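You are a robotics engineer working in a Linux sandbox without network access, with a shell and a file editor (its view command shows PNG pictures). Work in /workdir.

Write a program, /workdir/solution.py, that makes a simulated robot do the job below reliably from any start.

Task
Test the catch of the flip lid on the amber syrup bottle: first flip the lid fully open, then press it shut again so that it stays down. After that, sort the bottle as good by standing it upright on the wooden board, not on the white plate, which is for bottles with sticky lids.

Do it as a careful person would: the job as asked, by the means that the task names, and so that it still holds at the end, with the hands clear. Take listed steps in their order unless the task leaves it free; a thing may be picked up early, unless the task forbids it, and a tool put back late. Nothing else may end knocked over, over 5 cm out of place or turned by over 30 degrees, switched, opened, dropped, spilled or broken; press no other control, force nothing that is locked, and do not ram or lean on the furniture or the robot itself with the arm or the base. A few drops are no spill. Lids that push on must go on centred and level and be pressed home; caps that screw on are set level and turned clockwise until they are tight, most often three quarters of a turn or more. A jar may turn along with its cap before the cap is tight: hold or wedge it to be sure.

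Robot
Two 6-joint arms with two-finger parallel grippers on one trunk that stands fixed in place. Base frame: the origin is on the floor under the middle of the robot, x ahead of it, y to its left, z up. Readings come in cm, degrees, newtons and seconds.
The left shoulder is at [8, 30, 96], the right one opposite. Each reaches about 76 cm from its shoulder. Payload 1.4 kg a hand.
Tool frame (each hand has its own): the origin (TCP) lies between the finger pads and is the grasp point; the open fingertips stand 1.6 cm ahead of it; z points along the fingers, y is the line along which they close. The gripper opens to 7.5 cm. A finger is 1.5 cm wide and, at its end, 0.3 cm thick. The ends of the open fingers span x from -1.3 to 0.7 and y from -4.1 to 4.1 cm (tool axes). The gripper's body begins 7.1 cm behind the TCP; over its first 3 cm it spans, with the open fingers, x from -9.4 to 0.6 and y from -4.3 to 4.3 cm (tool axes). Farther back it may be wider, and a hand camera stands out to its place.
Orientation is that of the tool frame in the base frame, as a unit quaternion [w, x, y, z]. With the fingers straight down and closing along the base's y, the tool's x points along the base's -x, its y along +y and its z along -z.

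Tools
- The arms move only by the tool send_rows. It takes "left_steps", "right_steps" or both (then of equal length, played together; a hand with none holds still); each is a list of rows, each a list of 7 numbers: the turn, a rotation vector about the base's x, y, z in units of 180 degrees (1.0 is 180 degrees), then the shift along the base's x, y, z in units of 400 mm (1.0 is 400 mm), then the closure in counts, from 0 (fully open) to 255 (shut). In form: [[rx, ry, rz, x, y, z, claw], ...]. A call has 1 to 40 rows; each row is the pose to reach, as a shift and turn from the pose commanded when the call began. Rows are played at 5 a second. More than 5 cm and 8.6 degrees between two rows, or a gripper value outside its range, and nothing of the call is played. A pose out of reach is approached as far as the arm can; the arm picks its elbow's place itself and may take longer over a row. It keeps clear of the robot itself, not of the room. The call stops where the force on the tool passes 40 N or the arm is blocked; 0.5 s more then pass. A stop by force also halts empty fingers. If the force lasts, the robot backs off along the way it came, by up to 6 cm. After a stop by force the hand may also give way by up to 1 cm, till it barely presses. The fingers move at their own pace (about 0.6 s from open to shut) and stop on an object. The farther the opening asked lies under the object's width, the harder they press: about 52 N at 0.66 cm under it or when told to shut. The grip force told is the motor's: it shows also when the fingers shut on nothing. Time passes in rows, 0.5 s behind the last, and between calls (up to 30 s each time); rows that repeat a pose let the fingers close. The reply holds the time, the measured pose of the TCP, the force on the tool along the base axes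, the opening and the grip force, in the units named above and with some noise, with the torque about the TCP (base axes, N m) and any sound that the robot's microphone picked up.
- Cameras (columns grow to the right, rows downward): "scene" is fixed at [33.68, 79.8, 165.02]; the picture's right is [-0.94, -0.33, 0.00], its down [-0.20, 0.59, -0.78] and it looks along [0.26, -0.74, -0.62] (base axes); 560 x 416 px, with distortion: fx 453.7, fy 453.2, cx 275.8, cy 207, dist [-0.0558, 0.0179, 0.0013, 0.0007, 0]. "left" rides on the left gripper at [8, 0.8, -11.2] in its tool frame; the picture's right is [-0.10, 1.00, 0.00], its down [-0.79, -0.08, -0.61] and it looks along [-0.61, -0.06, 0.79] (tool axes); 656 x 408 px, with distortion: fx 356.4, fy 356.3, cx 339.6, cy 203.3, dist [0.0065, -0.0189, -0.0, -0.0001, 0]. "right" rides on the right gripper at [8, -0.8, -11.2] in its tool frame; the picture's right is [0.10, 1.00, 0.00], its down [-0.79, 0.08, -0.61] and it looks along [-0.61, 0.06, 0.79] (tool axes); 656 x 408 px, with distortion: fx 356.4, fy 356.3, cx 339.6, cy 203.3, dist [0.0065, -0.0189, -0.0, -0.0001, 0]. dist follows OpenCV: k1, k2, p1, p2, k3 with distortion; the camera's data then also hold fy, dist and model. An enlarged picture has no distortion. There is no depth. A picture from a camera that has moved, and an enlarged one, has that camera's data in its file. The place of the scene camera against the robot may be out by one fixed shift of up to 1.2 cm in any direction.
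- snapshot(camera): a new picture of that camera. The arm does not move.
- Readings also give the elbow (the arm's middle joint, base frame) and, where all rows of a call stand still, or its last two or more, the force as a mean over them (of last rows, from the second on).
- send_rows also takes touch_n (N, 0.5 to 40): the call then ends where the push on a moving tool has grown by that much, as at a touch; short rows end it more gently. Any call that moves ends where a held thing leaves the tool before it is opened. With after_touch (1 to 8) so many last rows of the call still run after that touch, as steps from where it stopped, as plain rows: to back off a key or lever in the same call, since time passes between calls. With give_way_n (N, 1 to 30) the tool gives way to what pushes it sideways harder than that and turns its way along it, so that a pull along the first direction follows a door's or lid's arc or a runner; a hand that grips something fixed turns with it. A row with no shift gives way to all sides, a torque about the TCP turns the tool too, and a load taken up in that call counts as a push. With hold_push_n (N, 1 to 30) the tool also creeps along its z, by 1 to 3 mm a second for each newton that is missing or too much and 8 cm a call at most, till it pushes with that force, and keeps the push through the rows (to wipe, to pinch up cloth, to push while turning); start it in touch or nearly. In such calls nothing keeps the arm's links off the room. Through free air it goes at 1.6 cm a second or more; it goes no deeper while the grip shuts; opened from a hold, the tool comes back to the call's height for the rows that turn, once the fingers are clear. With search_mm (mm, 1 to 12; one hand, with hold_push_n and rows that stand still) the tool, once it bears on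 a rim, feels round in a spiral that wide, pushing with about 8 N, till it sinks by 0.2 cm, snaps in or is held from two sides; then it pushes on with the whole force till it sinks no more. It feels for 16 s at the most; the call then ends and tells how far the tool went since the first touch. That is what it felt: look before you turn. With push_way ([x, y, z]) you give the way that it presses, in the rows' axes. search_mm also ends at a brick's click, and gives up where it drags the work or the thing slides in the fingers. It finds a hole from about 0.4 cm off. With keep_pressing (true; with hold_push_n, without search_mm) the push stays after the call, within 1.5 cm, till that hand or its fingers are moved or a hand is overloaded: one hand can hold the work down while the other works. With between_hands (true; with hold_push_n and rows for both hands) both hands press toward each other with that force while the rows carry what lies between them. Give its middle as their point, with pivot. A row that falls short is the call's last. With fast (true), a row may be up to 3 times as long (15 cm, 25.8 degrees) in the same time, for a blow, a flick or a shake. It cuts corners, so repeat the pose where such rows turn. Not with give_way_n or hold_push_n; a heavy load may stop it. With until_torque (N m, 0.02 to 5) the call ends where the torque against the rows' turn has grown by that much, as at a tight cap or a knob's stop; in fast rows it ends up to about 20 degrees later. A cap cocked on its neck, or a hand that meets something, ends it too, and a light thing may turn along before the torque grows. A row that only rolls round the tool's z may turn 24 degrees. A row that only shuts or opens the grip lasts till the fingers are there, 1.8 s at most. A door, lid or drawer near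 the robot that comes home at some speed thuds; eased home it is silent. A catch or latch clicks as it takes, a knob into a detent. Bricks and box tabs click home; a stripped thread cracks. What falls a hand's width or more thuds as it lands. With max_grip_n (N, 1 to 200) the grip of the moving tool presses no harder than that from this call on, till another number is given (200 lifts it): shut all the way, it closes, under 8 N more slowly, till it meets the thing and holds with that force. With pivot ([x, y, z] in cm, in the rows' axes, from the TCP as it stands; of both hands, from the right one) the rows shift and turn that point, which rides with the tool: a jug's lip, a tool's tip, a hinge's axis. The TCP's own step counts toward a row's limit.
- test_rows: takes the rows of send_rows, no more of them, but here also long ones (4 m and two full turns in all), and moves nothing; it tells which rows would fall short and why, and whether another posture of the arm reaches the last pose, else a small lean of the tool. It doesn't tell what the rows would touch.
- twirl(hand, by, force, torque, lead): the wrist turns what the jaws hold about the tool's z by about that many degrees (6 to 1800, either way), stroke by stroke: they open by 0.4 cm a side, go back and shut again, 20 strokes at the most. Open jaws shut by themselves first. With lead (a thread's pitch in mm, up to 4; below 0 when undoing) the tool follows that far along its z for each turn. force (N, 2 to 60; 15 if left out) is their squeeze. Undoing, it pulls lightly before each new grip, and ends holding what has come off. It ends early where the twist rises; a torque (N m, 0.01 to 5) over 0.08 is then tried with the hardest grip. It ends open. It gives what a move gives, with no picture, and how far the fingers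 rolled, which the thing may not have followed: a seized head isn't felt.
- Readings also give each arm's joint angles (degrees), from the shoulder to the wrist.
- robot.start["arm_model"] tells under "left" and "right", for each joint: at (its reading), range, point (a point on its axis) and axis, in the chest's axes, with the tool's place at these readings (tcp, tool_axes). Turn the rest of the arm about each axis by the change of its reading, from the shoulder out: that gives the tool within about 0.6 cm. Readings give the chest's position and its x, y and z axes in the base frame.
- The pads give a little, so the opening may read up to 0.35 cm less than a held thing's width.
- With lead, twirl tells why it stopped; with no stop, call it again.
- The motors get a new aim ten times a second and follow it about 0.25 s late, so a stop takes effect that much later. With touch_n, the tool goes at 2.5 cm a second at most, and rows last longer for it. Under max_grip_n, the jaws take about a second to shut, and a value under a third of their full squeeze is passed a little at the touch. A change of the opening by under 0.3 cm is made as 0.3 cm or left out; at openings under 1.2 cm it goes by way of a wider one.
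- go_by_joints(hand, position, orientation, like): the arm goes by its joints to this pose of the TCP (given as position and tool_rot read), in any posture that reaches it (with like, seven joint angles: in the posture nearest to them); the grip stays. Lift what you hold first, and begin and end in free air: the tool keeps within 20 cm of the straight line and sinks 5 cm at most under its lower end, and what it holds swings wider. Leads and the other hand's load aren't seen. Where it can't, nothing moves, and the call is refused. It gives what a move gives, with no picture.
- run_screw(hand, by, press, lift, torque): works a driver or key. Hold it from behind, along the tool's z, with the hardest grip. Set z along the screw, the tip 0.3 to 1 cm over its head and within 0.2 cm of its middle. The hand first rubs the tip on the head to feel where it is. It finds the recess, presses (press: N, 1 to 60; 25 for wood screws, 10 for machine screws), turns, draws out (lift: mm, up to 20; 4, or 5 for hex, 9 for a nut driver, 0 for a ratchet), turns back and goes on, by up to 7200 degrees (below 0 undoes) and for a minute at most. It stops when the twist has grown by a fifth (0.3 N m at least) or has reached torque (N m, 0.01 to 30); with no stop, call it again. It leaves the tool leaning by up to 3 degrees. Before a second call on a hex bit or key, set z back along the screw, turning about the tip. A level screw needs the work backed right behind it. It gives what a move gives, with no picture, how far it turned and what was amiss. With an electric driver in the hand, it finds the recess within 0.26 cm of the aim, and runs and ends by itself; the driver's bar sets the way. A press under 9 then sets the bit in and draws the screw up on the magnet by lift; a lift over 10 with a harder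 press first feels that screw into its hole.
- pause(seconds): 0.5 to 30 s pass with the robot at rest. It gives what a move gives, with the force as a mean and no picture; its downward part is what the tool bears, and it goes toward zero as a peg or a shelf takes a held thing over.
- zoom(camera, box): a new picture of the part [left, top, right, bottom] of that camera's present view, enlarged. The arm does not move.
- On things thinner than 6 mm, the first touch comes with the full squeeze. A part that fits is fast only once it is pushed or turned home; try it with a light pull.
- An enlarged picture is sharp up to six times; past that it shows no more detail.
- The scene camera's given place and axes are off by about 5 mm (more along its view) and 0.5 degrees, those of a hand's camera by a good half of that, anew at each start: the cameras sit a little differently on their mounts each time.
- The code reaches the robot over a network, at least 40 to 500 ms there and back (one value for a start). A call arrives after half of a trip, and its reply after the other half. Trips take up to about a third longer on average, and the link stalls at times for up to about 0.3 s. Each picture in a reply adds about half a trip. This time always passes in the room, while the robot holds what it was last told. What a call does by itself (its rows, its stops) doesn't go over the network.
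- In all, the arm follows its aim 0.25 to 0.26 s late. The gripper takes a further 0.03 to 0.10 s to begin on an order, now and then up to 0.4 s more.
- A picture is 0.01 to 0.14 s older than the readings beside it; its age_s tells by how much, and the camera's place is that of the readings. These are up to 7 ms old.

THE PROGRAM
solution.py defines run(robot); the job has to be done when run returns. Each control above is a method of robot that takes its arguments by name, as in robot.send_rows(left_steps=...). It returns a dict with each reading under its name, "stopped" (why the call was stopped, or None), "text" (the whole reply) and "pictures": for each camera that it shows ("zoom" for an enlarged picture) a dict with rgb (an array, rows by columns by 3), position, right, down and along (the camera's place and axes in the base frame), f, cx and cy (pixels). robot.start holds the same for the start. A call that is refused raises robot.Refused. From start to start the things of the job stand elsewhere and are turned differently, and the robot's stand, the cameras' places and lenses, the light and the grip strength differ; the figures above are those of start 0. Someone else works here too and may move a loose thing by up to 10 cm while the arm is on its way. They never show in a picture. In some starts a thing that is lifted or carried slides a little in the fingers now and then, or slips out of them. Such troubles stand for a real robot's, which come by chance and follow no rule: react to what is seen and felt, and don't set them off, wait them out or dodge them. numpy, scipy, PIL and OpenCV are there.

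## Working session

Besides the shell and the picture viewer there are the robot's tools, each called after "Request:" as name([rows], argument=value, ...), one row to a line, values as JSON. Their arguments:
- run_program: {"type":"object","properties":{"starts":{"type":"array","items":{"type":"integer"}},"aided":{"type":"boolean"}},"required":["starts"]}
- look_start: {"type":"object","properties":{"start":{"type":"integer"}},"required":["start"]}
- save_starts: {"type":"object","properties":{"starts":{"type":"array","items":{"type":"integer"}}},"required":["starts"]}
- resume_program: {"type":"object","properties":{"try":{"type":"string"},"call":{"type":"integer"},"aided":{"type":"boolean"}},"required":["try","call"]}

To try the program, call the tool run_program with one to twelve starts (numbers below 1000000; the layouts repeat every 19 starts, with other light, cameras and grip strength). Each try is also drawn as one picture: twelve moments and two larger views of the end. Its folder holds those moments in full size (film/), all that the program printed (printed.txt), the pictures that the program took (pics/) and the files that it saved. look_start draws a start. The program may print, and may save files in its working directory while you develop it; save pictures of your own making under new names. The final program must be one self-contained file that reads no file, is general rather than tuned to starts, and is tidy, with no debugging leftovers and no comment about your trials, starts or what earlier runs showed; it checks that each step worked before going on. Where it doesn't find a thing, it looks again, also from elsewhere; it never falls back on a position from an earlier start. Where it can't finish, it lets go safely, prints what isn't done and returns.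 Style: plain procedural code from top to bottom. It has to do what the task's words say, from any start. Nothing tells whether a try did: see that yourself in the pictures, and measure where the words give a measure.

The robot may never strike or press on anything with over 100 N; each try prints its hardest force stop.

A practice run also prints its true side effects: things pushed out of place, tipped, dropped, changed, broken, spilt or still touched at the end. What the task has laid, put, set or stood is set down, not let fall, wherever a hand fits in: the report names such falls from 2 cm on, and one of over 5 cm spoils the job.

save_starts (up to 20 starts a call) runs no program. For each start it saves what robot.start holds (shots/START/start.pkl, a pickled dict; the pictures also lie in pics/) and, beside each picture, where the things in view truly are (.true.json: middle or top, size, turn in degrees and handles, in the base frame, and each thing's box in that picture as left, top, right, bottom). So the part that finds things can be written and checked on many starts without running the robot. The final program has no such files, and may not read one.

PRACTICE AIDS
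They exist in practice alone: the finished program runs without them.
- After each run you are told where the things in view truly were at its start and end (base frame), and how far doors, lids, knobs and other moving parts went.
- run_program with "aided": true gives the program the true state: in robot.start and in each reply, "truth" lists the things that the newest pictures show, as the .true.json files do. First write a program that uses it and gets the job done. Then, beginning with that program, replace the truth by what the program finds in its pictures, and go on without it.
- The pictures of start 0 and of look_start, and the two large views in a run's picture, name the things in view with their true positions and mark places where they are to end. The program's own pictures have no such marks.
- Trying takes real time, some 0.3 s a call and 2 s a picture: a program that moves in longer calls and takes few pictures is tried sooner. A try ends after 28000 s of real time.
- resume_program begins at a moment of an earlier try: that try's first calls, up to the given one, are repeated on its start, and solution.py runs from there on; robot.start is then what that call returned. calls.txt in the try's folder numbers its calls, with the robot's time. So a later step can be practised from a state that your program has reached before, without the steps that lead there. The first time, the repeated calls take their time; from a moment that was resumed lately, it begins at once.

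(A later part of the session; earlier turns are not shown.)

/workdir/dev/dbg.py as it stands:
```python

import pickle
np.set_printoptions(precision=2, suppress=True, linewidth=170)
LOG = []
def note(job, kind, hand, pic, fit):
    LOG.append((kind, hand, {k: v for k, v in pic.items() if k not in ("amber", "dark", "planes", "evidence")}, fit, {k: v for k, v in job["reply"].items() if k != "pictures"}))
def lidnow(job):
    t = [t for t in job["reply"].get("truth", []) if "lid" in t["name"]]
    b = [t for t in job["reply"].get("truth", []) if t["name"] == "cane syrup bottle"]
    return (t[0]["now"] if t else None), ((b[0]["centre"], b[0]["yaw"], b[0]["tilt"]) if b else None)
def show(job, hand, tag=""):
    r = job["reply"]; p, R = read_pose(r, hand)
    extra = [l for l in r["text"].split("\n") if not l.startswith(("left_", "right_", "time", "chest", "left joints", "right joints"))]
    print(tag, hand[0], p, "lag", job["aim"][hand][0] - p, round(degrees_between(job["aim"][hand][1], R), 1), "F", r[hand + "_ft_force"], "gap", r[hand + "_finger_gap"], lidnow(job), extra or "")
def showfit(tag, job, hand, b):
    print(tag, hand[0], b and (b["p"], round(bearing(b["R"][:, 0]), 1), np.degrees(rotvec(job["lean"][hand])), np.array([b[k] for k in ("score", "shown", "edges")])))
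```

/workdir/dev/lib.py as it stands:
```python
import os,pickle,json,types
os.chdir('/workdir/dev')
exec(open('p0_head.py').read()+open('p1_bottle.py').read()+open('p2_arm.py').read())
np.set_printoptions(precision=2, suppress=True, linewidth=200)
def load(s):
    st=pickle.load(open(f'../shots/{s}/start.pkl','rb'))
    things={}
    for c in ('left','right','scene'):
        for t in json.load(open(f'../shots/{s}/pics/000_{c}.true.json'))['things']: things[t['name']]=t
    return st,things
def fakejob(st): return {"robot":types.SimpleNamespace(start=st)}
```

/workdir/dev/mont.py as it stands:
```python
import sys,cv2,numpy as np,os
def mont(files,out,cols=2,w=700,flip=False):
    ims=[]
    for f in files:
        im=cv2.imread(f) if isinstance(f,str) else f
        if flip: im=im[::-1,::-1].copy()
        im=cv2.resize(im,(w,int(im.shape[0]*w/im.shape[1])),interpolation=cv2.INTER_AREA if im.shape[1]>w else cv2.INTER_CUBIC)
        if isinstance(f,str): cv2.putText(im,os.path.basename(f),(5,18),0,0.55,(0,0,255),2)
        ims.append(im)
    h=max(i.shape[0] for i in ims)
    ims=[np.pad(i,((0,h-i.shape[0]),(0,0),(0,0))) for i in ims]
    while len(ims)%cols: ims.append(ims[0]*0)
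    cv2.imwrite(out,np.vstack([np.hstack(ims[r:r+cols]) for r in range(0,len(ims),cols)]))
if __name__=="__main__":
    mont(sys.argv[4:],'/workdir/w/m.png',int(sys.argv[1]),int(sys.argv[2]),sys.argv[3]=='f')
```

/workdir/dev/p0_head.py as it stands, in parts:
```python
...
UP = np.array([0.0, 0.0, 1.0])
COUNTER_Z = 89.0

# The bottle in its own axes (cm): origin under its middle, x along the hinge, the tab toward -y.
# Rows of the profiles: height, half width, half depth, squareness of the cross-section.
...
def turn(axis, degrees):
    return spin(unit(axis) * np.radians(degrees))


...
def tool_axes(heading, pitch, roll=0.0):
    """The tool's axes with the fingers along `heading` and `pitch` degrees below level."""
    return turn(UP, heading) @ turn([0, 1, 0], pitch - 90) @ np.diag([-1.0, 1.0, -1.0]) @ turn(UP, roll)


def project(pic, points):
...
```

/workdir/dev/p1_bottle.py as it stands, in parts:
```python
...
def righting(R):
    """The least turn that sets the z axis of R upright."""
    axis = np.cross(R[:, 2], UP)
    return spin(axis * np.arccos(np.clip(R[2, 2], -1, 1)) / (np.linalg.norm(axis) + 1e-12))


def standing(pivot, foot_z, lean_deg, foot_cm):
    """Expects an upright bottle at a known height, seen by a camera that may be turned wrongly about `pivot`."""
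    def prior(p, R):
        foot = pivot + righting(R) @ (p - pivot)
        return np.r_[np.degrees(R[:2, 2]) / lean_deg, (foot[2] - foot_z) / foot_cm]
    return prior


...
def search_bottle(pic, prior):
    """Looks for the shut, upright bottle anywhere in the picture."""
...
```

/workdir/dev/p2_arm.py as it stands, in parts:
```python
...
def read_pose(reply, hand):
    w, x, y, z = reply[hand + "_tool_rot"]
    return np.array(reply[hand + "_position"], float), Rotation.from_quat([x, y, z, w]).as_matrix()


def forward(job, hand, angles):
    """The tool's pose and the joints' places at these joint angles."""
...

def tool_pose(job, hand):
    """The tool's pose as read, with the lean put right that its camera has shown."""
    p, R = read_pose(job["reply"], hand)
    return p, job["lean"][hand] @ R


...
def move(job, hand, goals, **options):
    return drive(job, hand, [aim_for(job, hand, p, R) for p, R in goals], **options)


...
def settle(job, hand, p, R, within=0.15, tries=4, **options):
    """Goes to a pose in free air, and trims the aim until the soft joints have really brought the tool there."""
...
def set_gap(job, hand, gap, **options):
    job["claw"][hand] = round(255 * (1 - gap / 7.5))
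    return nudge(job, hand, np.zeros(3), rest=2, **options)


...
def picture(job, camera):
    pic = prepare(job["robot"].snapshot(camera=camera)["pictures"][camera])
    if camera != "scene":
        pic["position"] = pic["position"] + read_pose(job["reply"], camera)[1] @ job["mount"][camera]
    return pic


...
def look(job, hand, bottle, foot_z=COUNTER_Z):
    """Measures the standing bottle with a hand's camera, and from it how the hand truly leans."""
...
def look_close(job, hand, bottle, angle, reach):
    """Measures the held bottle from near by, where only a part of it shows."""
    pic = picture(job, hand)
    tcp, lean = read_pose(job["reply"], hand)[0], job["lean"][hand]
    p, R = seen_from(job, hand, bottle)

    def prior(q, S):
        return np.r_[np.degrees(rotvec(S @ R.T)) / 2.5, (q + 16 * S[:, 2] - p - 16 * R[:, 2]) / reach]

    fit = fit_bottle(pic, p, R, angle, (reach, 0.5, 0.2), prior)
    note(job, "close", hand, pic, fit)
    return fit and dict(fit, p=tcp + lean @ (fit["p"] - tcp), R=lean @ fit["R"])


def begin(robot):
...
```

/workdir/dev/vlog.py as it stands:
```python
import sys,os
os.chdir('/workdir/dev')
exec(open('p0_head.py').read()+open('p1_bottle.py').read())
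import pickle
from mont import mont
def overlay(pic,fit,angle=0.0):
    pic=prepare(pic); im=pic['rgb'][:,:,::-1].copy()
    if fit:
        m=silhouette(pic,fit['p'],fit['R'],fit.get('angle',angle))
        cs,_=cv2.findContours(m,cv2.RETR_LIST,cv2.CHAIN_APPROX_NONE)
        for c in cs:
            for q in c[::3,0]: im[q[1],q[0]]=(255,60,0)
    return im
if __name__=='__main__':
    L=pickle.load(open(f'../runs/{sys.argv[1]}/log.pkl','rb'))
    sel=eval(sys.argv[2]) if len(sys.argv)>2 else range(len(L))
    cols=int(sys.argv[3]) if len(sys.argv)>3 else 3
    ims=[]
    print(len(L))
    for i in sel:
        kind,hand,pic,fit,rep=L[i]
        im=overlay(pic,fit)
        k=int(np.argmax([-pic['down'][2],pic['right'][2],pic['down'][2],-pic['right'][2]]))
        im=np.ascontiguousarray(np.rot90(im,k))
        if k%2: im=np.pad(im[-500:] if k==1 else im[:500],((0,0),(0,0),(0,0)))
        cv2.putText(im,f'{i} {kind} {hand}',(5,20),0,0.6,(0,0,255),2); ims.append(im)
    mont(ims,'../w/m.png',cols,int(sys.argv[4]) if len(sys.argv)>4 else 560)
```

View /workdir/w/m.png

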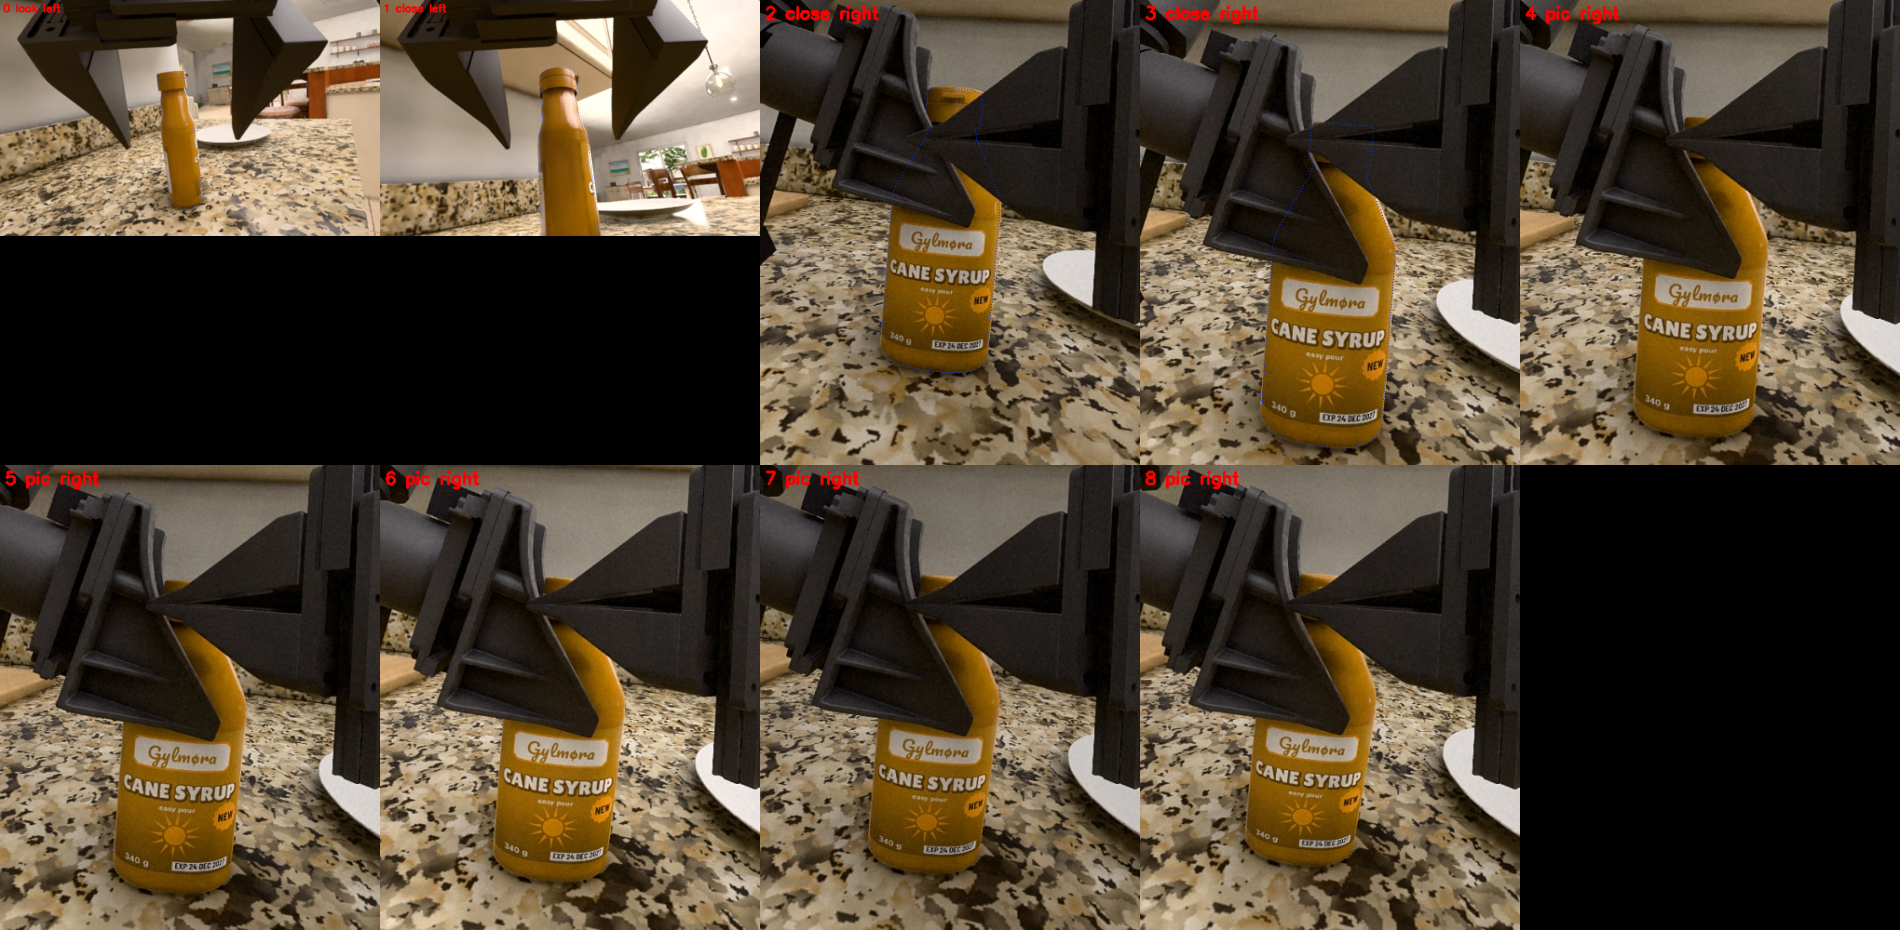

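```bash
cd /workdir/dev; cat > v2.py <<'EOF'
exec(open('/workdir/dev/lib.py').read())
L=pickle.load(open('../runs/008_start8/log.pkl','rb'))
kind,hand,pic,fit,rep=L[2]
p,R=read_pose(rep,'left')
print(p,R, np.degrees(np.arcsin(-R[2,2])))
pr,Rr=read_pose(rep,'right'); print(pr,Rr)
print(fit['p'],fit['R'])
print([t for t in rep['truth'] if 'bottle' in t['name']])
# place left tool relative to fitted bottle using truth
t=[t for t in rep['truth'] if t['name']=='cane syrup bottle'][0]
B=turn(UP,t['yaw']); pb=np.array([*t['centre'][:2],89.])
Rl=B.T@R; pl=B.T@(p-pb); print('left in bottle',pl,Rl)
im=cv2.resize(pic['rgb'][:,:,::-1],None,fx=2,fy=2)
im=np.clip((im/255.)**0.6*255,0,255).astype(np.uint8)
def draw(pts,col):
    q=project(pic,(np.array(pts,float)@Rl.T+pl)@fit['R'].T+fit['p'])*2+0.5
    cv2.polylines(im,[q.astype(np.int32)],False,col,1)
for sgn,col in ((1,(0,255,0)),(-1,(0,0,255))):
    draw([(0.6,2.3*sgn,-5.6),(0.6,2.3*sgn,1.62),(-0.7,2.3*sgn,1.62),(-6,2.3*sgn,-4.5),(-9.4,2.3*sgn,-5.6)],col)
draw([(0.6,-4.3,-7.1),(-9.4,-4.3,-7.1),(-9.4,-4.3,-10.1),(0.6,-4.3,-10.1),(0.6,-4.3,-7.1)],(255,255,0))
k=int(np.argmax([-pic['down'][2],pic['right'][2],pic['down'][2],-pic['right'][2]]))
cv2.imwrite('../w/m.png',np.rot90(im,k)[200:1200])
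EOF
python3 v2.py
```

```text
[46.77 -4.48 99.61] [[-0.03  1.    0.05]
 [ 0.24  0.06 -0.97]
 [-0.97 -0.02 -0.24]] 14.05302175046676
[ 37.63  -5.01 104.73] [[-0.72  0.01  0.69]
 [ 0.69  0.    0.72]
 [ 0.    1.   -0.01]]
[46.93 -4.13 91.07] [[ 0.07  0.99 -0.08]
 [-1.    0.07 -0.02]
 [-0.01  0.08  1.  ]]
[{'name': 'cane syrup bottle flip lid', 'centre': [46.9, -4.7, 106.1], 'handles': [[44.9, -4.8, 105.8]], 'moves': 'turns', 'axis': [-0.06, 1.0, -0.01], 'pivot': [48.9, -4.6, 105.8], 'now': -0.0, 'shut_open': [0.0, 150.0]}, {'name': 'cane syrup bottle', 'centre': [47.1, -4.7, 97.3], 'size': [7.2, 4.6, 16.6], 'yaw': -87.0, 'tilt': 1, 'foot_top_z': [89.0, 105.7]}]
left in bottle [-0.24 -0.32 10.61] [[-0.24 -0.    0.97]
 [-0.02  1.   -0.  ]
 [-0.97 -0.02 -0.24]]
```

View /workdir/w/m.png

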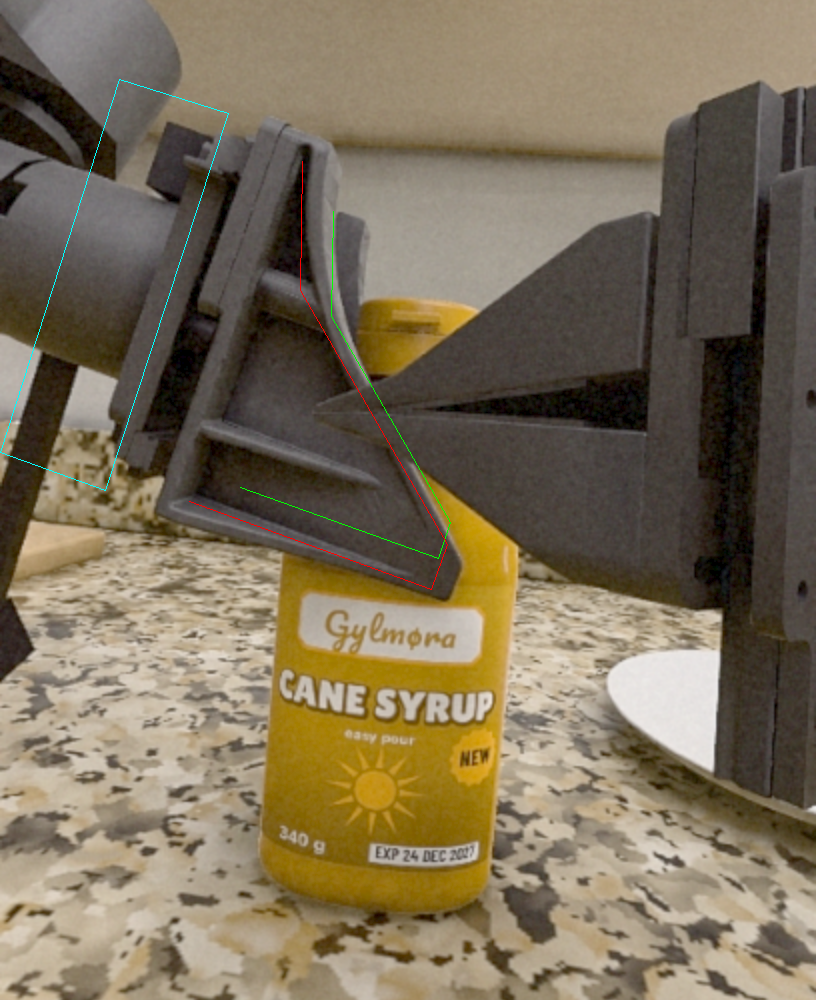

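```bash
cd /workdir/dev; python3 - <<'EOF'
s=open('p2_arm.py').read()
s=s.replace('''def tool_pose(job, hand):''','''def give(job, hand, force, point):
    """The shift and turn of the aim with which the springy joints press with `force` at `point` (tool axes)."""
    angles = np.array(job["reply"][hand + "_joint angles"])
    p, R, joints = forward(job, hand, angles)
    torques = np.cross(joints[:, 1], p + R @ point - joints[:, 0]) @ force
    q, S, _ = forward(job, hand, angles + np.degrees(torques / STIFFNESS))
    return q - p, S @ R.T


def press(job, hand, p, R, force, point=(0, 0, 0), **options):
    """Aims so that the tool, if something holds it at this pose, presses on it with `force`."""
    shift, twist = give(job, hand, np.array(force, float), np.array(point, float))
    return move(job, hand, [(p + shift, twist @ R)], **options)


def tool_pose(job, hand):''')
s=s.replace('''    return fit and dict(fit, p=tcp + lean @ (fit["p"] - tcp), R=lean @ fit["R"])
''','''    if not fit:
        return None
    job["lean"][hand] = lean = righting(fit["R"])
    return dict(fit, p=tcp + lean @ (fit["p"] - tcp), R=lean @ fit["R"])
''')
open('p2_arm.py','w').write(s)
s=open('p0_head.py').read()
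s=s.replace("COUNTER_Z = 89.0\n","COUNTER_Z = 89.0\nSTIFFNESS = np.array([8000.0, 8000.0, 8000.0, 8000.0, 1000.0, 1000.0, 1000.0])  # of the joints, N cm per radian\n")
open('p0_head.py','w').write(s)
s=open('dbg.py').read()
s+='''MOVES = []
_drive = drive
def drive(job, hand, aims, **kw):
    out = _drive(job, hand, aims, **kw)
    MOVES.append((hand, dict(job["aim"]), {k: v for k, v in job["reply"].items() if k != "pictures"}))
    return out
def dump(robot):
    pickle.dump(LOG, open("log.pkl", "wb")); pickle.dump((robot.start["arm_model"], robot.start["chest position"], MOVES), open("moves.pkl", "wb"))
'''
s=s.replace('''print(tag, hand[0], p, "lag"''','''print(tag, hand[0], p, "pitch", round(np.degrees(np.arcsin(-R[2, 2])), 1), "lag"''')
open('dbg.py','w').write(s)
EOF
cat > e4.py <<'EOF'

def at(b, point, heading, pitch, roll=0.0, tip=(0, 0, 0)):
    R = b["R"] @ tool_axes(heading, pitch, roll)
    return b["p"] + b["R"] @ np.array(point, float) - R @ np.array(tip, float), R

def run(robot):
    try: main(robot)
    finally: dump(robot)

def main(robot):
    job = begin(robot)
    for hand, sy in (("right", -30), ("left", 30)):
        move(job, hand, [(np.array([27, sy, 103.]), tool_axes(0, 70)), (np.array([28, sy, 110.]), tool_axes(0, 45))])
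    pic = picture(job, "scene")
    b = search_bottle(pic, standing(pic["position"], COUNTER_Z, 0.5, 0.5))
    b["R"] = righting(b["R"]) @ b["R"]; b["p"][2] = COUNTER_Z
    settle(job, "left", *at(b, [-14, 0, 13], 0, 45), within=0.3)
    b = look(job, "left", b); showfit("look", job, "left", b)
    settle(job, "left", *at(b, [-7, 0, 9.5], 0, 18), within=0.3)
    b = look_close(job, "left", b, 0, 2); showfit("look", job, "left", b)
    settle(job, "left", *at(b, [-1.6, 0, 9], 0, 18), step=1.0); show(job, "left")
    set_gap(job, "left", 0, max_grip_n=60); show(job, "left")
    p, R = tool_pose(job, "left")
    press(job, "left", p + 2 * UP, R, 3.4 * UP, step=0.7); show(job, "left", "lift")
    b = {"p": np.array([47, -5, b["p"][2]]), "R": turn(UP, -85)}
    p, R = at(b, [-1.6, 0, 9], 0, 18)
    press(job, "left", p + 2 * UP, R, 3.4 * UP, step=1.5); show(job, "left", "carry")
    for f in (2, 0, -3, -6, -10):
        press(job, "left", p, R, f * UP, step=0.5, rest=1); show(job, "left", f"down {f}")
    T = (-0.7, 0, 1.62)
    for back, reach in ((7, 3), (2.5, 1.1)):
        settle(job, "right", *at(b, [0.35 * back, -1.84 - back, 16.5], 125, 0, 90, T), within=0.15); show(job, "right")
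        b = look_close(job, "right", b, 0, reach); showfit("look", job, "right", b)
        if b["edges"] < 0.4: return
    set_gap(job, "right", 0)
    p, R = at(b, [0, -1.84 - 0.8, 15.85], 125, 0, 90, T)
    settle(job, "right", p, R, within=0.1); show(job, "right")
    p, R = at(b, [0, -1.84, 15.85], 125, 0, 90, T)
    Y = b["R"][:, 1]; print(p)
    for f in (0, 1.5, 3):
        press(job, "right", p, R, f * Y, T, step=0.4, rest=1); show(job, "right", f"in {f}"); show(job, "left")
    note(job, "pic", "right", picture(job, "right"), None)
    for f in (1, 2, 3, 4, 5, 6, 8, 10, 12, 14):
        press(job, "right", p + 0.7 * UP, R, 3 * Y + f * UP, T, step=0.4, rest=1); show(job, "right", f"up {f}"); show(job, "left")
        if f in (4, 8): note(job, "pic", "right", picture(job, "right"), None)
        if read_pose(job["reply"], "right")[0][2] > p[2] + 2: break
    note(job, "pic", "right", picture(job, "right"), None)
    robot.pause(seconds=2); job["reply"] = robot.pause(seconds=1); show(job, "right")
EOF
cat p0_head.py p1_bottle.py p2_arm.py dbg.py e4.py > ../solution.py
```

```text
(no output)
```

Request:
run_program(starts=[8], aided=true)

```text
start 8: the program ran to its end; ended at 75 s after 48 calls; force stops 0; side effects: syrup bottle is still touched; picture: runs/009_start8/film.png
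truly, at the start (base frame, cm): cane syrup bottle flip lid middle [54.0, 5.2, 106.1], turned to -0.0 degrees (shut 0.0, open 150.0); cane syrup bottle middle [54.0, 5.2, 97.3], turned -48.0 degrees; cutting board middle [68.2, 35.1, 90.1], turned -1.0 degrees; side plate middle [60.0, -23.7, 90.0], turned 0.0 degrees; dish cabinet drawer middle [54.2, 2.5, 76.2], slid to 0.0 (shut 0.0, open 39.0)
truly, at the end (base frame, cm): cane syrup bottle flip lid middle [49.0, -5.1, 107.6], turned to 65.7 degrees (shut 0.0, open 150.0); cane syrup bottle middle [47.6, -5.2, 97.3], turned -85.0 degrees; cutting board middle [68.2, 35.1, 90.1], turned -1.0 degrees; side plate middle [60.0, -23.7, 90.0], turned 0.0 degrees
truly, parts that move: cane syrup bottle flip lid turns from 0 (shut) to 150 (open) degrees: -0 at the start, -0 to 65.8 on the way, 65.7 at the end; dish cabinet drawer slides from 0 (shut) to 390 (open) mm: 0 at the start, 0 to 0 on the way, 0 at the end
 [ 1.06 -0.59  0.05] 2.6 F [-5.2, 0.5, 0.1] gap 0.0 (-0.0, ([47.6, -5.2, 97.3], -85.0, 0)) 
 l [47.13 -3.28 97.76] pitch 17.3 lag [-2.11  1.5  -6.53] 13.2 F [-1.8, 1.7, 10.7] gap 4.5 (-0.0, ([47.6, -5.2, 97.3], -85.0, 0)) 
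up 1 r [ 42.81  -5.76 106.44] pitch -2.9 lag [ 0.92 -0.62  1.52] 3.5 F [-3.7, 0.3, -2.6] gap 0.0 (-0.0, ([47.6, -5.2, 97.3], -84.0, 0)) 
 l [47.17 -3.27 97.76] pitch 17.3 lag [-2.15  1.49 -6.53] 12.9 F [-2.1, 0.0, 10.6] gap 4.5 (-0.0, ([47.6, -5.2, 97.3], -84.0, 0)) 
up 2 r [ 42.81  -5.78 106.5 ] pitch -3.0 lag [ 0.89 -0.61  2.42] 4.9 F [-4.7, -1.3, -2.5] gap 0.0 (-0.0, ([47.6, -5.2, 97.3], -84.0, 0)) 
 l [47.17 -3.27 97.76] pitch 17.3 lag [-2.15  1.49 -6.53] 12.9 F [-2.1, -0.3, 9.7] gap 4.5 (-0.0, ([47.6, -5.2, 97.3], -84.0, 0)) 
up 3 r [ 42.83  -5.74 106.92] pitch -3.7 lag [ 0.81 -0.68  2.92] 6.0 F [-3.4, -1.2, -4.5] gap 0.0 (-0.0, ([47.7, -5.2, 97.3], -84.0, 0)) 
 l [47.18 -3.27 97.76] pitch 17.3 lag [-2.16  1.49 -6.53] 12.9 F [-1.2, -0.1, 10.3] gap 4.5 (-0.0, ([47.7, -5.2, 97.3], -84.0, 0)) 
up 4 r [ 42.84  -5.74 107.14] pitch -4.0 lag [ 0.69 -0.74  3.58] 7.3 F [-2.2, -0.8, -6.6] gap 0.0 (0.2, ([47.7, -5.2, 97.3], -84.0, 0)) 
 l [47.18 -3.27 97.76] pitch 17.4 lag [-2.16  1.49 -6.53] 12.8 F [-0.5, 0.0, 9.6] gap 4.5 (0.2, ([47.7, -5.2, 97.3], -84.0, 0)) 
up 5 r [ 42.86  -5.76 107.17] pitch -4.0 lag [ 0.55 -0.78  4.46] 9.0 F [-3.7, -0.8, -5.8] gap 0.0 (0.3, ([47.7, -5.2, 97.3], -84.0, 0)) 
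 l [47.18 -3.27 97.76] pitch 17.3 lag [-2.16  1.49 -6.53] 12.8 F [-0.9, 0.0, 10.0] gap 4.5 (0.3, ([47.7, -5.2, 97.3], -84.0, 0)) 
up 6 r [ 42.85  -5.78 107.23] pitch -4.1 lag [ 0.41 -0.82  5.32] 10.7 F [-2.5, 0.3, -7.1] gap 0.0 (0.3, ([47.7, -5.2, 97.3], -84.0, 0)) 
 l [47.18 -3.27 97.76] pitch 17.3 lag [-2.16  1.49 -6.53] 12.9 F [-1.8, -0.3, 10.3] gap 4.5 (0.3, ([47.7, -5.2, 97.3], -84.0, 0)) 
up 8 r [ 42.86  -5.77 107.31] pitch -4.2 lag [ 0.04 -0.98  7.05] 14.1 F [-1.8, 0.7, -8.3] gap 0.0 (0.6, ([47.7, -5.2, 97.3], -84.0, 0)) 
 l [47.18 -3.28 97.76] pitch 17.3 lag [-2.16  1.5  -6.53] 12.8 F [-0.6, -0.5, 10.7] gap 4.5 (0.6, ([47.7, -5.2, 97.3], -84.0, 0)) 
up 10 r [ 42.1   -6.58 116.06] pitch -20.9 lag [ 0.32 -0.37  0.07] 1.0 F [-1.5, 0.6, 1.5] gap 0.0 (65.8, ([47.6, -5.2, 97.3], -85.0, 0)) 
 l [47.17 -3.28 97.76] pitch 17.2 lag [-2.15  1.5  -6.53] 13.1 F [-1.3, 0.1, 9.4] gap 4.5 (65.8, ([47.6, -5.2, 97.3], -85.0, 0)) 
 r [ 42.13  -6.61 116.06] pitch -20.8 lag [ 0.29 -0.34  0.07] 1.0 F [-2.1, 1.2, 1.2] gap 0.0 (65.7, ([47.6, -5.2, 97.3], -85.0, 0))
```

```bash
cd /workdir; head -24 runs/009_start8/printed.txt | cut -c1-230; cd dev; python3 vlog.py 009_start8 "range(2,8)" 6 320
```

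```text
look l (array([54.4 ,  4.72, 89.32]), np.float64(-47.5), array([ 1.24, -2.65,  0.  ]), array([0.86, 1.  , 0.75]))
look l (array([53.74,  5.13, 89.  ]), np.float64(-48.7), array([ 1.46, -1.53,  0.  ]), array([0.76, 0.84, 0.63]))
 l [52.72  6.33 97.9 ] pitch 18.0 lag [ 0.16 -0.17  0.11] 0.5 F [-2.6, 1.2, 0.3] gap 7.5 (-0.0, ([54.0, 5.2, 97.3], -48.0, 0)) 
 l [52.76  6.34 97.92] pitch 17.8 lag [ 0.12 -0.18  0.09] 0.3 F [-2.8, 1.4, -0.1] gap 4.5 (-0.0, ([54.0, 5.2, 97.3], -48.0, 0)) 
lift l [52.85  6.31 98.43] pitch 18.9 lag [ 0.97 -0.57  4.65] 7.7 F [-0.6, 1.0, -6.1] gap 4.5 (-0.0, ([54.0, 5.1, 97.6], -48.0, 1)) 
carry l [ 47.47  -3.3  100.63] pitch 17.3 lag [ 0.45 -0.71  2.51] 5.8 F [-7.2, 3.6, -4.2] gap 4.5 (-0.0, ([48.0, -5.1, 99.7], -83.0, 2)) 
down 2 l [47.06 -3.29 98.22] pitch 17.4 lag [ 0.23 -0.55  1.26] 4.0 F [-0.7, 0.4, -1.4] gap 4.5 (-0.0, ([47.5, -5.1, 97.3], -84.0, 1)) 
down 0 l [47.05 -3.32 98.12] pitch 17.2 lag [ 0.01 -0.25 -0.11] 1.0 F [-2.3, 1.3, 1.1] gap 4.5 (-0.0, ([47.5, -5.2, 97.3], -84.0, 1)) 
down -3 l [47.04 -3.34 98.03] pitch 17.2 lag [-0.47  0.24 -2.13] 3.6 F [-1.9, 0.7, 3.7] gap 4.5 (-0.0, ([47.5, -5.2, 97.3], -84.0, 1)) 
down -6 l [47.04 -3.3  97.92] pitch 17.2 lag [-1.06  0.73 -4.07] 7.7 F [-1.2, 0.5, 7.0] gap 4.5 (-0.0, ([47.6, -5.2, 97.3], -84.0, 1)) 
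down -10 l [47.13 -3.26 97.77] pitch 17.4 lag [-2.11  1.48 -6.54] 13.1 F [-3.5, 1.5, 11.0] gap 4.5 (-0.0, ([47.6, -5.2, 97.3], -85.0, 0)) 
 r [ 36.7   -8.7  105.49] pitch -0.1 lag [-0.02  0.01 -0.33] 0.7 F [-0.3, -0.5, 1.6] gap 7.5 (-0.0, ([47.6, -5.2, 97.3], -85.0, 0)) 
look r (array([46.41, -4.72, 90.71]), np.float64(-85.8), array([-0.07,  2.07,  0.  ]), array([0.84, 0.87, 0.57]))
 r [ 40.44  -6.37 107.23] pitch -1.8 lag [ 0.18  0.07 -0.08] 0.6 F [-2.1, -2.3, -1.1] gap 7.5 (-0.0, ([47.6, -5.2, 97.3], -85.0, 0)) 
look r (array([46.24, -4.89, 90.41]), np.float64(-82.7), array([-0.61,  3.97,  0.  ]), array([0.82, 0.82, 0.53]))
 r [ 42.01  -5.78 106.48] pitch -4.0 lag [ 0.09 -0.05  0.03] 0.2 F [-0.8, -0.6, 1.3] gap 0.0 (-0.0, ([47.6, -5.2, 97.3], -85.0, 0)) 
[ 42.75  -5.7  106.26]
in 0 r [ 42.53  -5.68 106.27] pitch -3.6 lag [ 0.32 -0.06  0.07] 0.3 F [-3.0, 0.0, 0.7] gap 0.0 (-0.0, ([47.6, -5.2, 97.3], -85.0, 0)) 
 l [47.12 -3.28 97.77] pitch 17.3 lag [-2.1   1.5  -6.54] 13.2 F [-2.0, -1.1, 9.4] gap 4.5 (-0.0, ([47.6, -5.2, 97.3], -85.0, 0)) 
in 1.5 r [ 42.63  -5.75 106.31] pitch -3.7 lag [ 0.66 -0.3   0.03] 1.3 F [-3.1, -0.5, -1.4] gap 0.0 (-0.0, ([47.6, -5.2, 97.3], -85.0, 0)) 
 l [47.13 -3.28 97.76] pitch 17.3 lag [-2.11  1.5  -6.53] 13.2 F [-1.7, 0.9, 8.9] gap 4.5 (-0.0, ([47.6, -5.2, 97.3], -85.0, 0)) 
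in 3 r [ 42.67  -5.77 106.29] pitch -3.6 lag [ 1.06 -0.59  0.05] 2.6 F [-5.2, 0.5, 0.1] gap 0.0 (-0.0, ([47.6, -5.2, 97.3], -85.0, 0)) 
 l [47.13 -3.28 97.76] pitch 17.3 lag [-2.11  1.5  -6.53] 13.2 F [-1.8, 1.7, 10.7] gap 4.5 (-0.0, ([47.6, -5.2, 97.3], -85.0, 0)) 
up 1 r [ 42.81  -5.76 106.44] pitch -2.9 lag [ 0.92 -0.62  1.52] 3.5 F [-3.7, 0.3, -2.6] gap 0.0 (-0.0, ([47.6, -5.2, 97.3], -84.0, 0)) 
8
```

View /workdir/w/m.png

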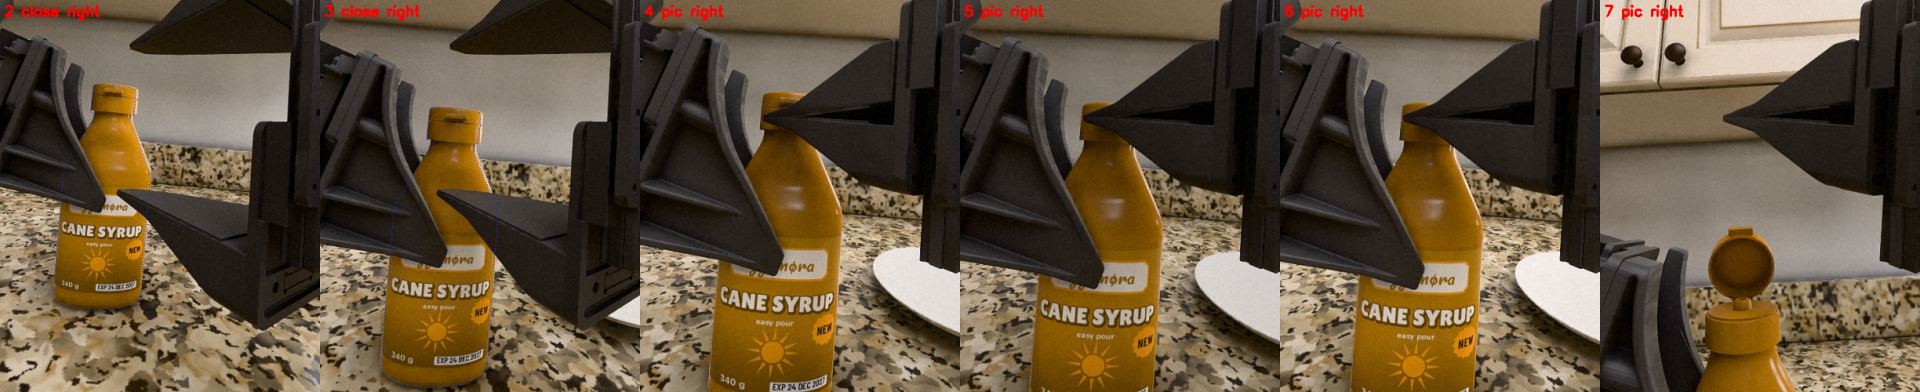

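```bash
cd /workdir/dev; python3 - <<'EOF'
s=open('e4.py').read()
a=s.index('    note(job, "pic", "right", picture(job, "right"), None)\n    for f in (1, 2')
s=s[:a]+'''    for f in (2, 4, 6, 7, 8, 9, 10, 11, 12, 14):
        press(job, "right", p + 0.7 * UP, R, 3 * Y + f * UP, T, step=0.8, rest=1); show(job, "right", f"up {f}")
        if read_pose(job["reply"], "right")[0][2] > p[2] + 3: break
    S = (0.6, 0, 1.62); M = (0, 0, 1.62)
    move(job, "right", [at(b, [0, -4.5, 21], 120, 10, 90, M)])
    settle(job, "right", *at(b, [0, -3.2, 17.9], 120, 15, 90, M)); show(job, "right", "front")
    for y, z in ((-1.8, 17.9), (-0.6, 18.7), (0.9, 19.4), (2.5, 19.6), (3.9, 19.3), (4.7, 18.5)):
        move(job, "right", [at(b, [0, y, z], 120, 15, 90, M)], step=0.5); show(job, "right", f"arc {y} {z}")
    for f in (1.5, 3):
        press(job, "right", *at(b, [0, 4.8, 18.3], 120, 15, 90, M), -f * UP, M, step=0.5); show(job, "right", f"stop {f}")
    move(job, "right", [at(b, [0.5, 4.5, 21], 120, 15, 90, M), at(b, [6, 0, 21], 145, 10, 90, M)]); show(job, "right", "off")
    set_gap(job, "right", 7.5)
    for pt, H, pitch in (([6, -2, 18], 150, 10), ([4.5, -3.5, 17], 135, 5)):
        settle(job, "right", *at(b, pt, H, pitch, 90, M)); show(job, "right")
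        c = look_close(dict(job, lean=dict(job["lean"])), "right", b, 150, 1.1); showfit("look", job, "right", c)
    set_gap(job, "right", 0)
    settle(job, "right", *at(b, [4.5, 3, 15], 145, 10, 90, S)); show(job, "right", "side")
    note(job, "pic", "right", picture(job, "right"), None)
    for x, y, z in ((-0.3, 6.0, 15), (-0.3, 6.0, 17), (-0.5, 5.5, 18.6), (-0.8, 4, 19.1), (-0.8, 2, 19.1), (-1, -0.3, 19.1)):
        move(job, "right", [at(b, [x, y, z], 145, 10, 90, S)], step=0.5); show(job, "right", f"shut {y} {z}")
        if z == 15 or y == 2: note(job, "pic", "right", picture(job, "right"), None)
    settle(job, "right", *at(b, [-1.1, -0.6, 19], 130, 8, 90, S)); show(job, "right", "over")
    note(job, "pic", "right", picture(job, "right"), None)
    for f in (0, 2, 4, 6, 8, 10, 12):
        press(job, "right", *at(b, [-1.1, -0.6, 17.9], 130, 8, 90, S), -f * UP, (0, 0, 0.5), step=0.8, rest=1); show(job, "right", f"press {f}")
        if f == 2: note(job, "pic", "right", picture(job, "right"), None)
    move(job, "right", [at(b, [-1.1, -0.6, 19.5], 130, 8, 90, S), at(b, [3, -6, 19.5], 130, 8, 90, S)], step=1.5); show(job, "right", "off"); show(job, "left")
    note(job, "pic", "right", picture(job, "right"), None)
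'''
open('e5.py','w').write(s)
EOF
cat p0_head.py p1_bottle.py p2_arm.py dbg.py e5.py > ../solution.py
```

```text
(no output)
```

Request:
run_program(starts=[8], aided=true)

```text
start 8: the program ran to its end; ended at 148 s after 95 calls; force stops 0; side effects: syrup bottle is still touched; picture: runs/010_start8/film.png
truly, at the start (base frame, cm): cane syrup bottle flip lid middle [54.0, 5.2, 106.1], turned to -0.0 degrees (shut 0.0, open 150.0); cane syrup bottle middle [54.0, 5.2, 97.3], turned -48.0 degrees; cutting board middle [68.2, 35.1, 90.1], turned -1.0 degrees; side plate middle [60.0, -23.7, 90.0], turned 0.0 degrees; dish cabinet drawer middle [54.2, 2.5, 76.2], slid to 0.0 (shut 0.0, open 39.0)
truly, at the end (base frame, cm): cane syrup bottle flip lid middle [45.0, -4.4, 106.2], turned to -0.0 degrees (shut 0.0, open 150.0); cane syrup bottle middle [44.8, -6.9, 97.8], turned -90.0 degrees; cutting board middle [68.2, 35.1, 90.1], turned -1.0 degrees; side plate middle [60.0, -23.7, 90.0], turned 0.0 degrees
truly, parts that move: cane syrup bottle flip lid turns from 0 (shut) to 150 (open) degrees: -0 at the start, -0 to 0.4 on the way, -0 at the end; dish cabinet drawer slides from 0 (shut) to 390 (open) mm: 0 at the start, 0 to 0 on the way, 0 at the end
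so far: 4']
shut 6.0 17 r [ 52.39  -6.25 106.49] pitch 7.9 lag [0.12 0.32 0.03] 1.7 F [-0.9, -1.2, -2.9] gap 0.0 (-0.0, ([49.1, -5.4, 98.5], -83.0, 4)) ['stops so far: 4']
shut 5.5 18.6 r [ 51.91  -6.1  108.23] pitch 7.6 lag [ 0.08  0.33 -0.11] 1.9 F [0.1, -0.3, -2.1] gap 0.0 (-0.0, ([49.1, -5.4, 98.5], -83.0, 4)) ['stops so far: 4']
shut 4 19.1 r [ 50.65  -5.86 109.36] pitch 7.2 lag [-0.18  0.28 -0.74] 2.5 F [6.6, 0.1, 0.6] gap 0.0 (-0.0, ([49.1, -5.4, 98.5], -83.0, 4)) ['stops so far: 4']
shut 2 19.1 r [ 49.18  -6.29 109.36] pitch 7.3 lag [-0.7   0.55 -0.74] 3.2 F [5.7, 0.1, -0.9] gap 0.0 (-0.0, ([48.6, -5.8, 98.6], -84.0, 4)) ['stops so far: 4']
shut -0.3 19.1 r [ 47.89  -6.97 109.66] pitch 7.1 lag [-1.72  1.24 -1.04] 6.0 F [9.0, -1.9, 0.3] gap 0.0 (-0.0, ([47.4, -6.6, 98.8], -88.0, 5)) ['stops so far: 4']
over r [ 45.87  -5.94 109.85] pitch 3.2 lag [-4.67  3.67 -2.13] 15.9 F [7.7, -4.1, 0.1] gap 0.0 (-0.0, ([45.7, -7.2, 98.8], -91.0, 16)) ['stops so far: 4']
press 0 r [ 45.66  -5.83 109.49] pitch 2.8 lag [-5.08  3.87 -3.06] 17.7 F [9.8, -5.3, 3.6] gap 0.0 (-0.0, ([45.5, -7.2, 98.5], -91.0, 16)) ['stops so far: 4']
press 2 r [ 45.51  -5.65 108.8 ] pitch 3.8 lag [-5.02  3.65 -4.22] 18.1 F [8.6, -6.5, 3.2] gap 0.0 (-0.0, ([45.1, -7.0, 97.9], -90.0, 16)) ['stops so far: 4']
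press 4 r [ 45.49  -5.59 108.64] pitch 4.2 lag [-5.22  3.48 -5.85] 19.6 F [7.0, -5.9, 5.3] gap 0.0 (-0.0, ([45.0, -6.9, 97.8], -90.0, 16)) ['stops so far: 4']
press 6 r [ 45.48  -5.54 108.52] pitch 4.3 lag [-5.53  3.29 -7.52] 21.9 F [8.3, -7.9, 7.3] gap 0.0 (-0.0, ([45.0, -6.9, 97.8], -90.0, 16)) ['stops so far: 4']
press 8 r [ 45.47  -5.48 108.34] pitch 4.8 lag [-5.92  3.07 -9.1 ] 24.1 F [7.0, -7.1, 9.0] gap 0.0 (-0.0, ([45.0, -6.9, 97.8], -90.0, 16)) ['stops so far: 4']
press 10 r [ 45.46  -5.41 108.27] pitch 4.9 lag [ -6.44   2.77 -10.73] 26.8 F [10.8, -5.9, 12.0] gap 0.0 (-0.0, ([45.0, -6.9, 97.8], -90.0, 16)) ['stops so far: 4']
press 12 r [ 46.03  -5.58 109.17] pitch 2.8 lag [-4.51  3.59 -2.08] 15.4 F [-1.7, -0.5, 1.1] gap 0.0 (-0.0, ([44.8, -6.8, 97.8], -90.0, 16)) ['stops so far: 5', 'stopped in row 4 (right hand): the arm was blocked; the commanded pose is now the measured one']
off r [ 39.77  -9.66 109.18] pitch 7.0 lag [-4.25  3.19 -1.15] 13.5 F [3.4, 0.8, 0.1] gap 0.0 (-0.0, ([44.8, -6.9, 97.8], -90.0, 16)) ['stops so far: 5']
 l [44.71 -4.49 99.27] pitch 13.0 lag [ 0.41  2.67 -8.01] 17.0 F [-1.0, 0.4, 0.7] gap 4.5 (-0.0, ([44.8, -6.9, 97.8], -90.0, 16)) ['stops so far: 5']
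```

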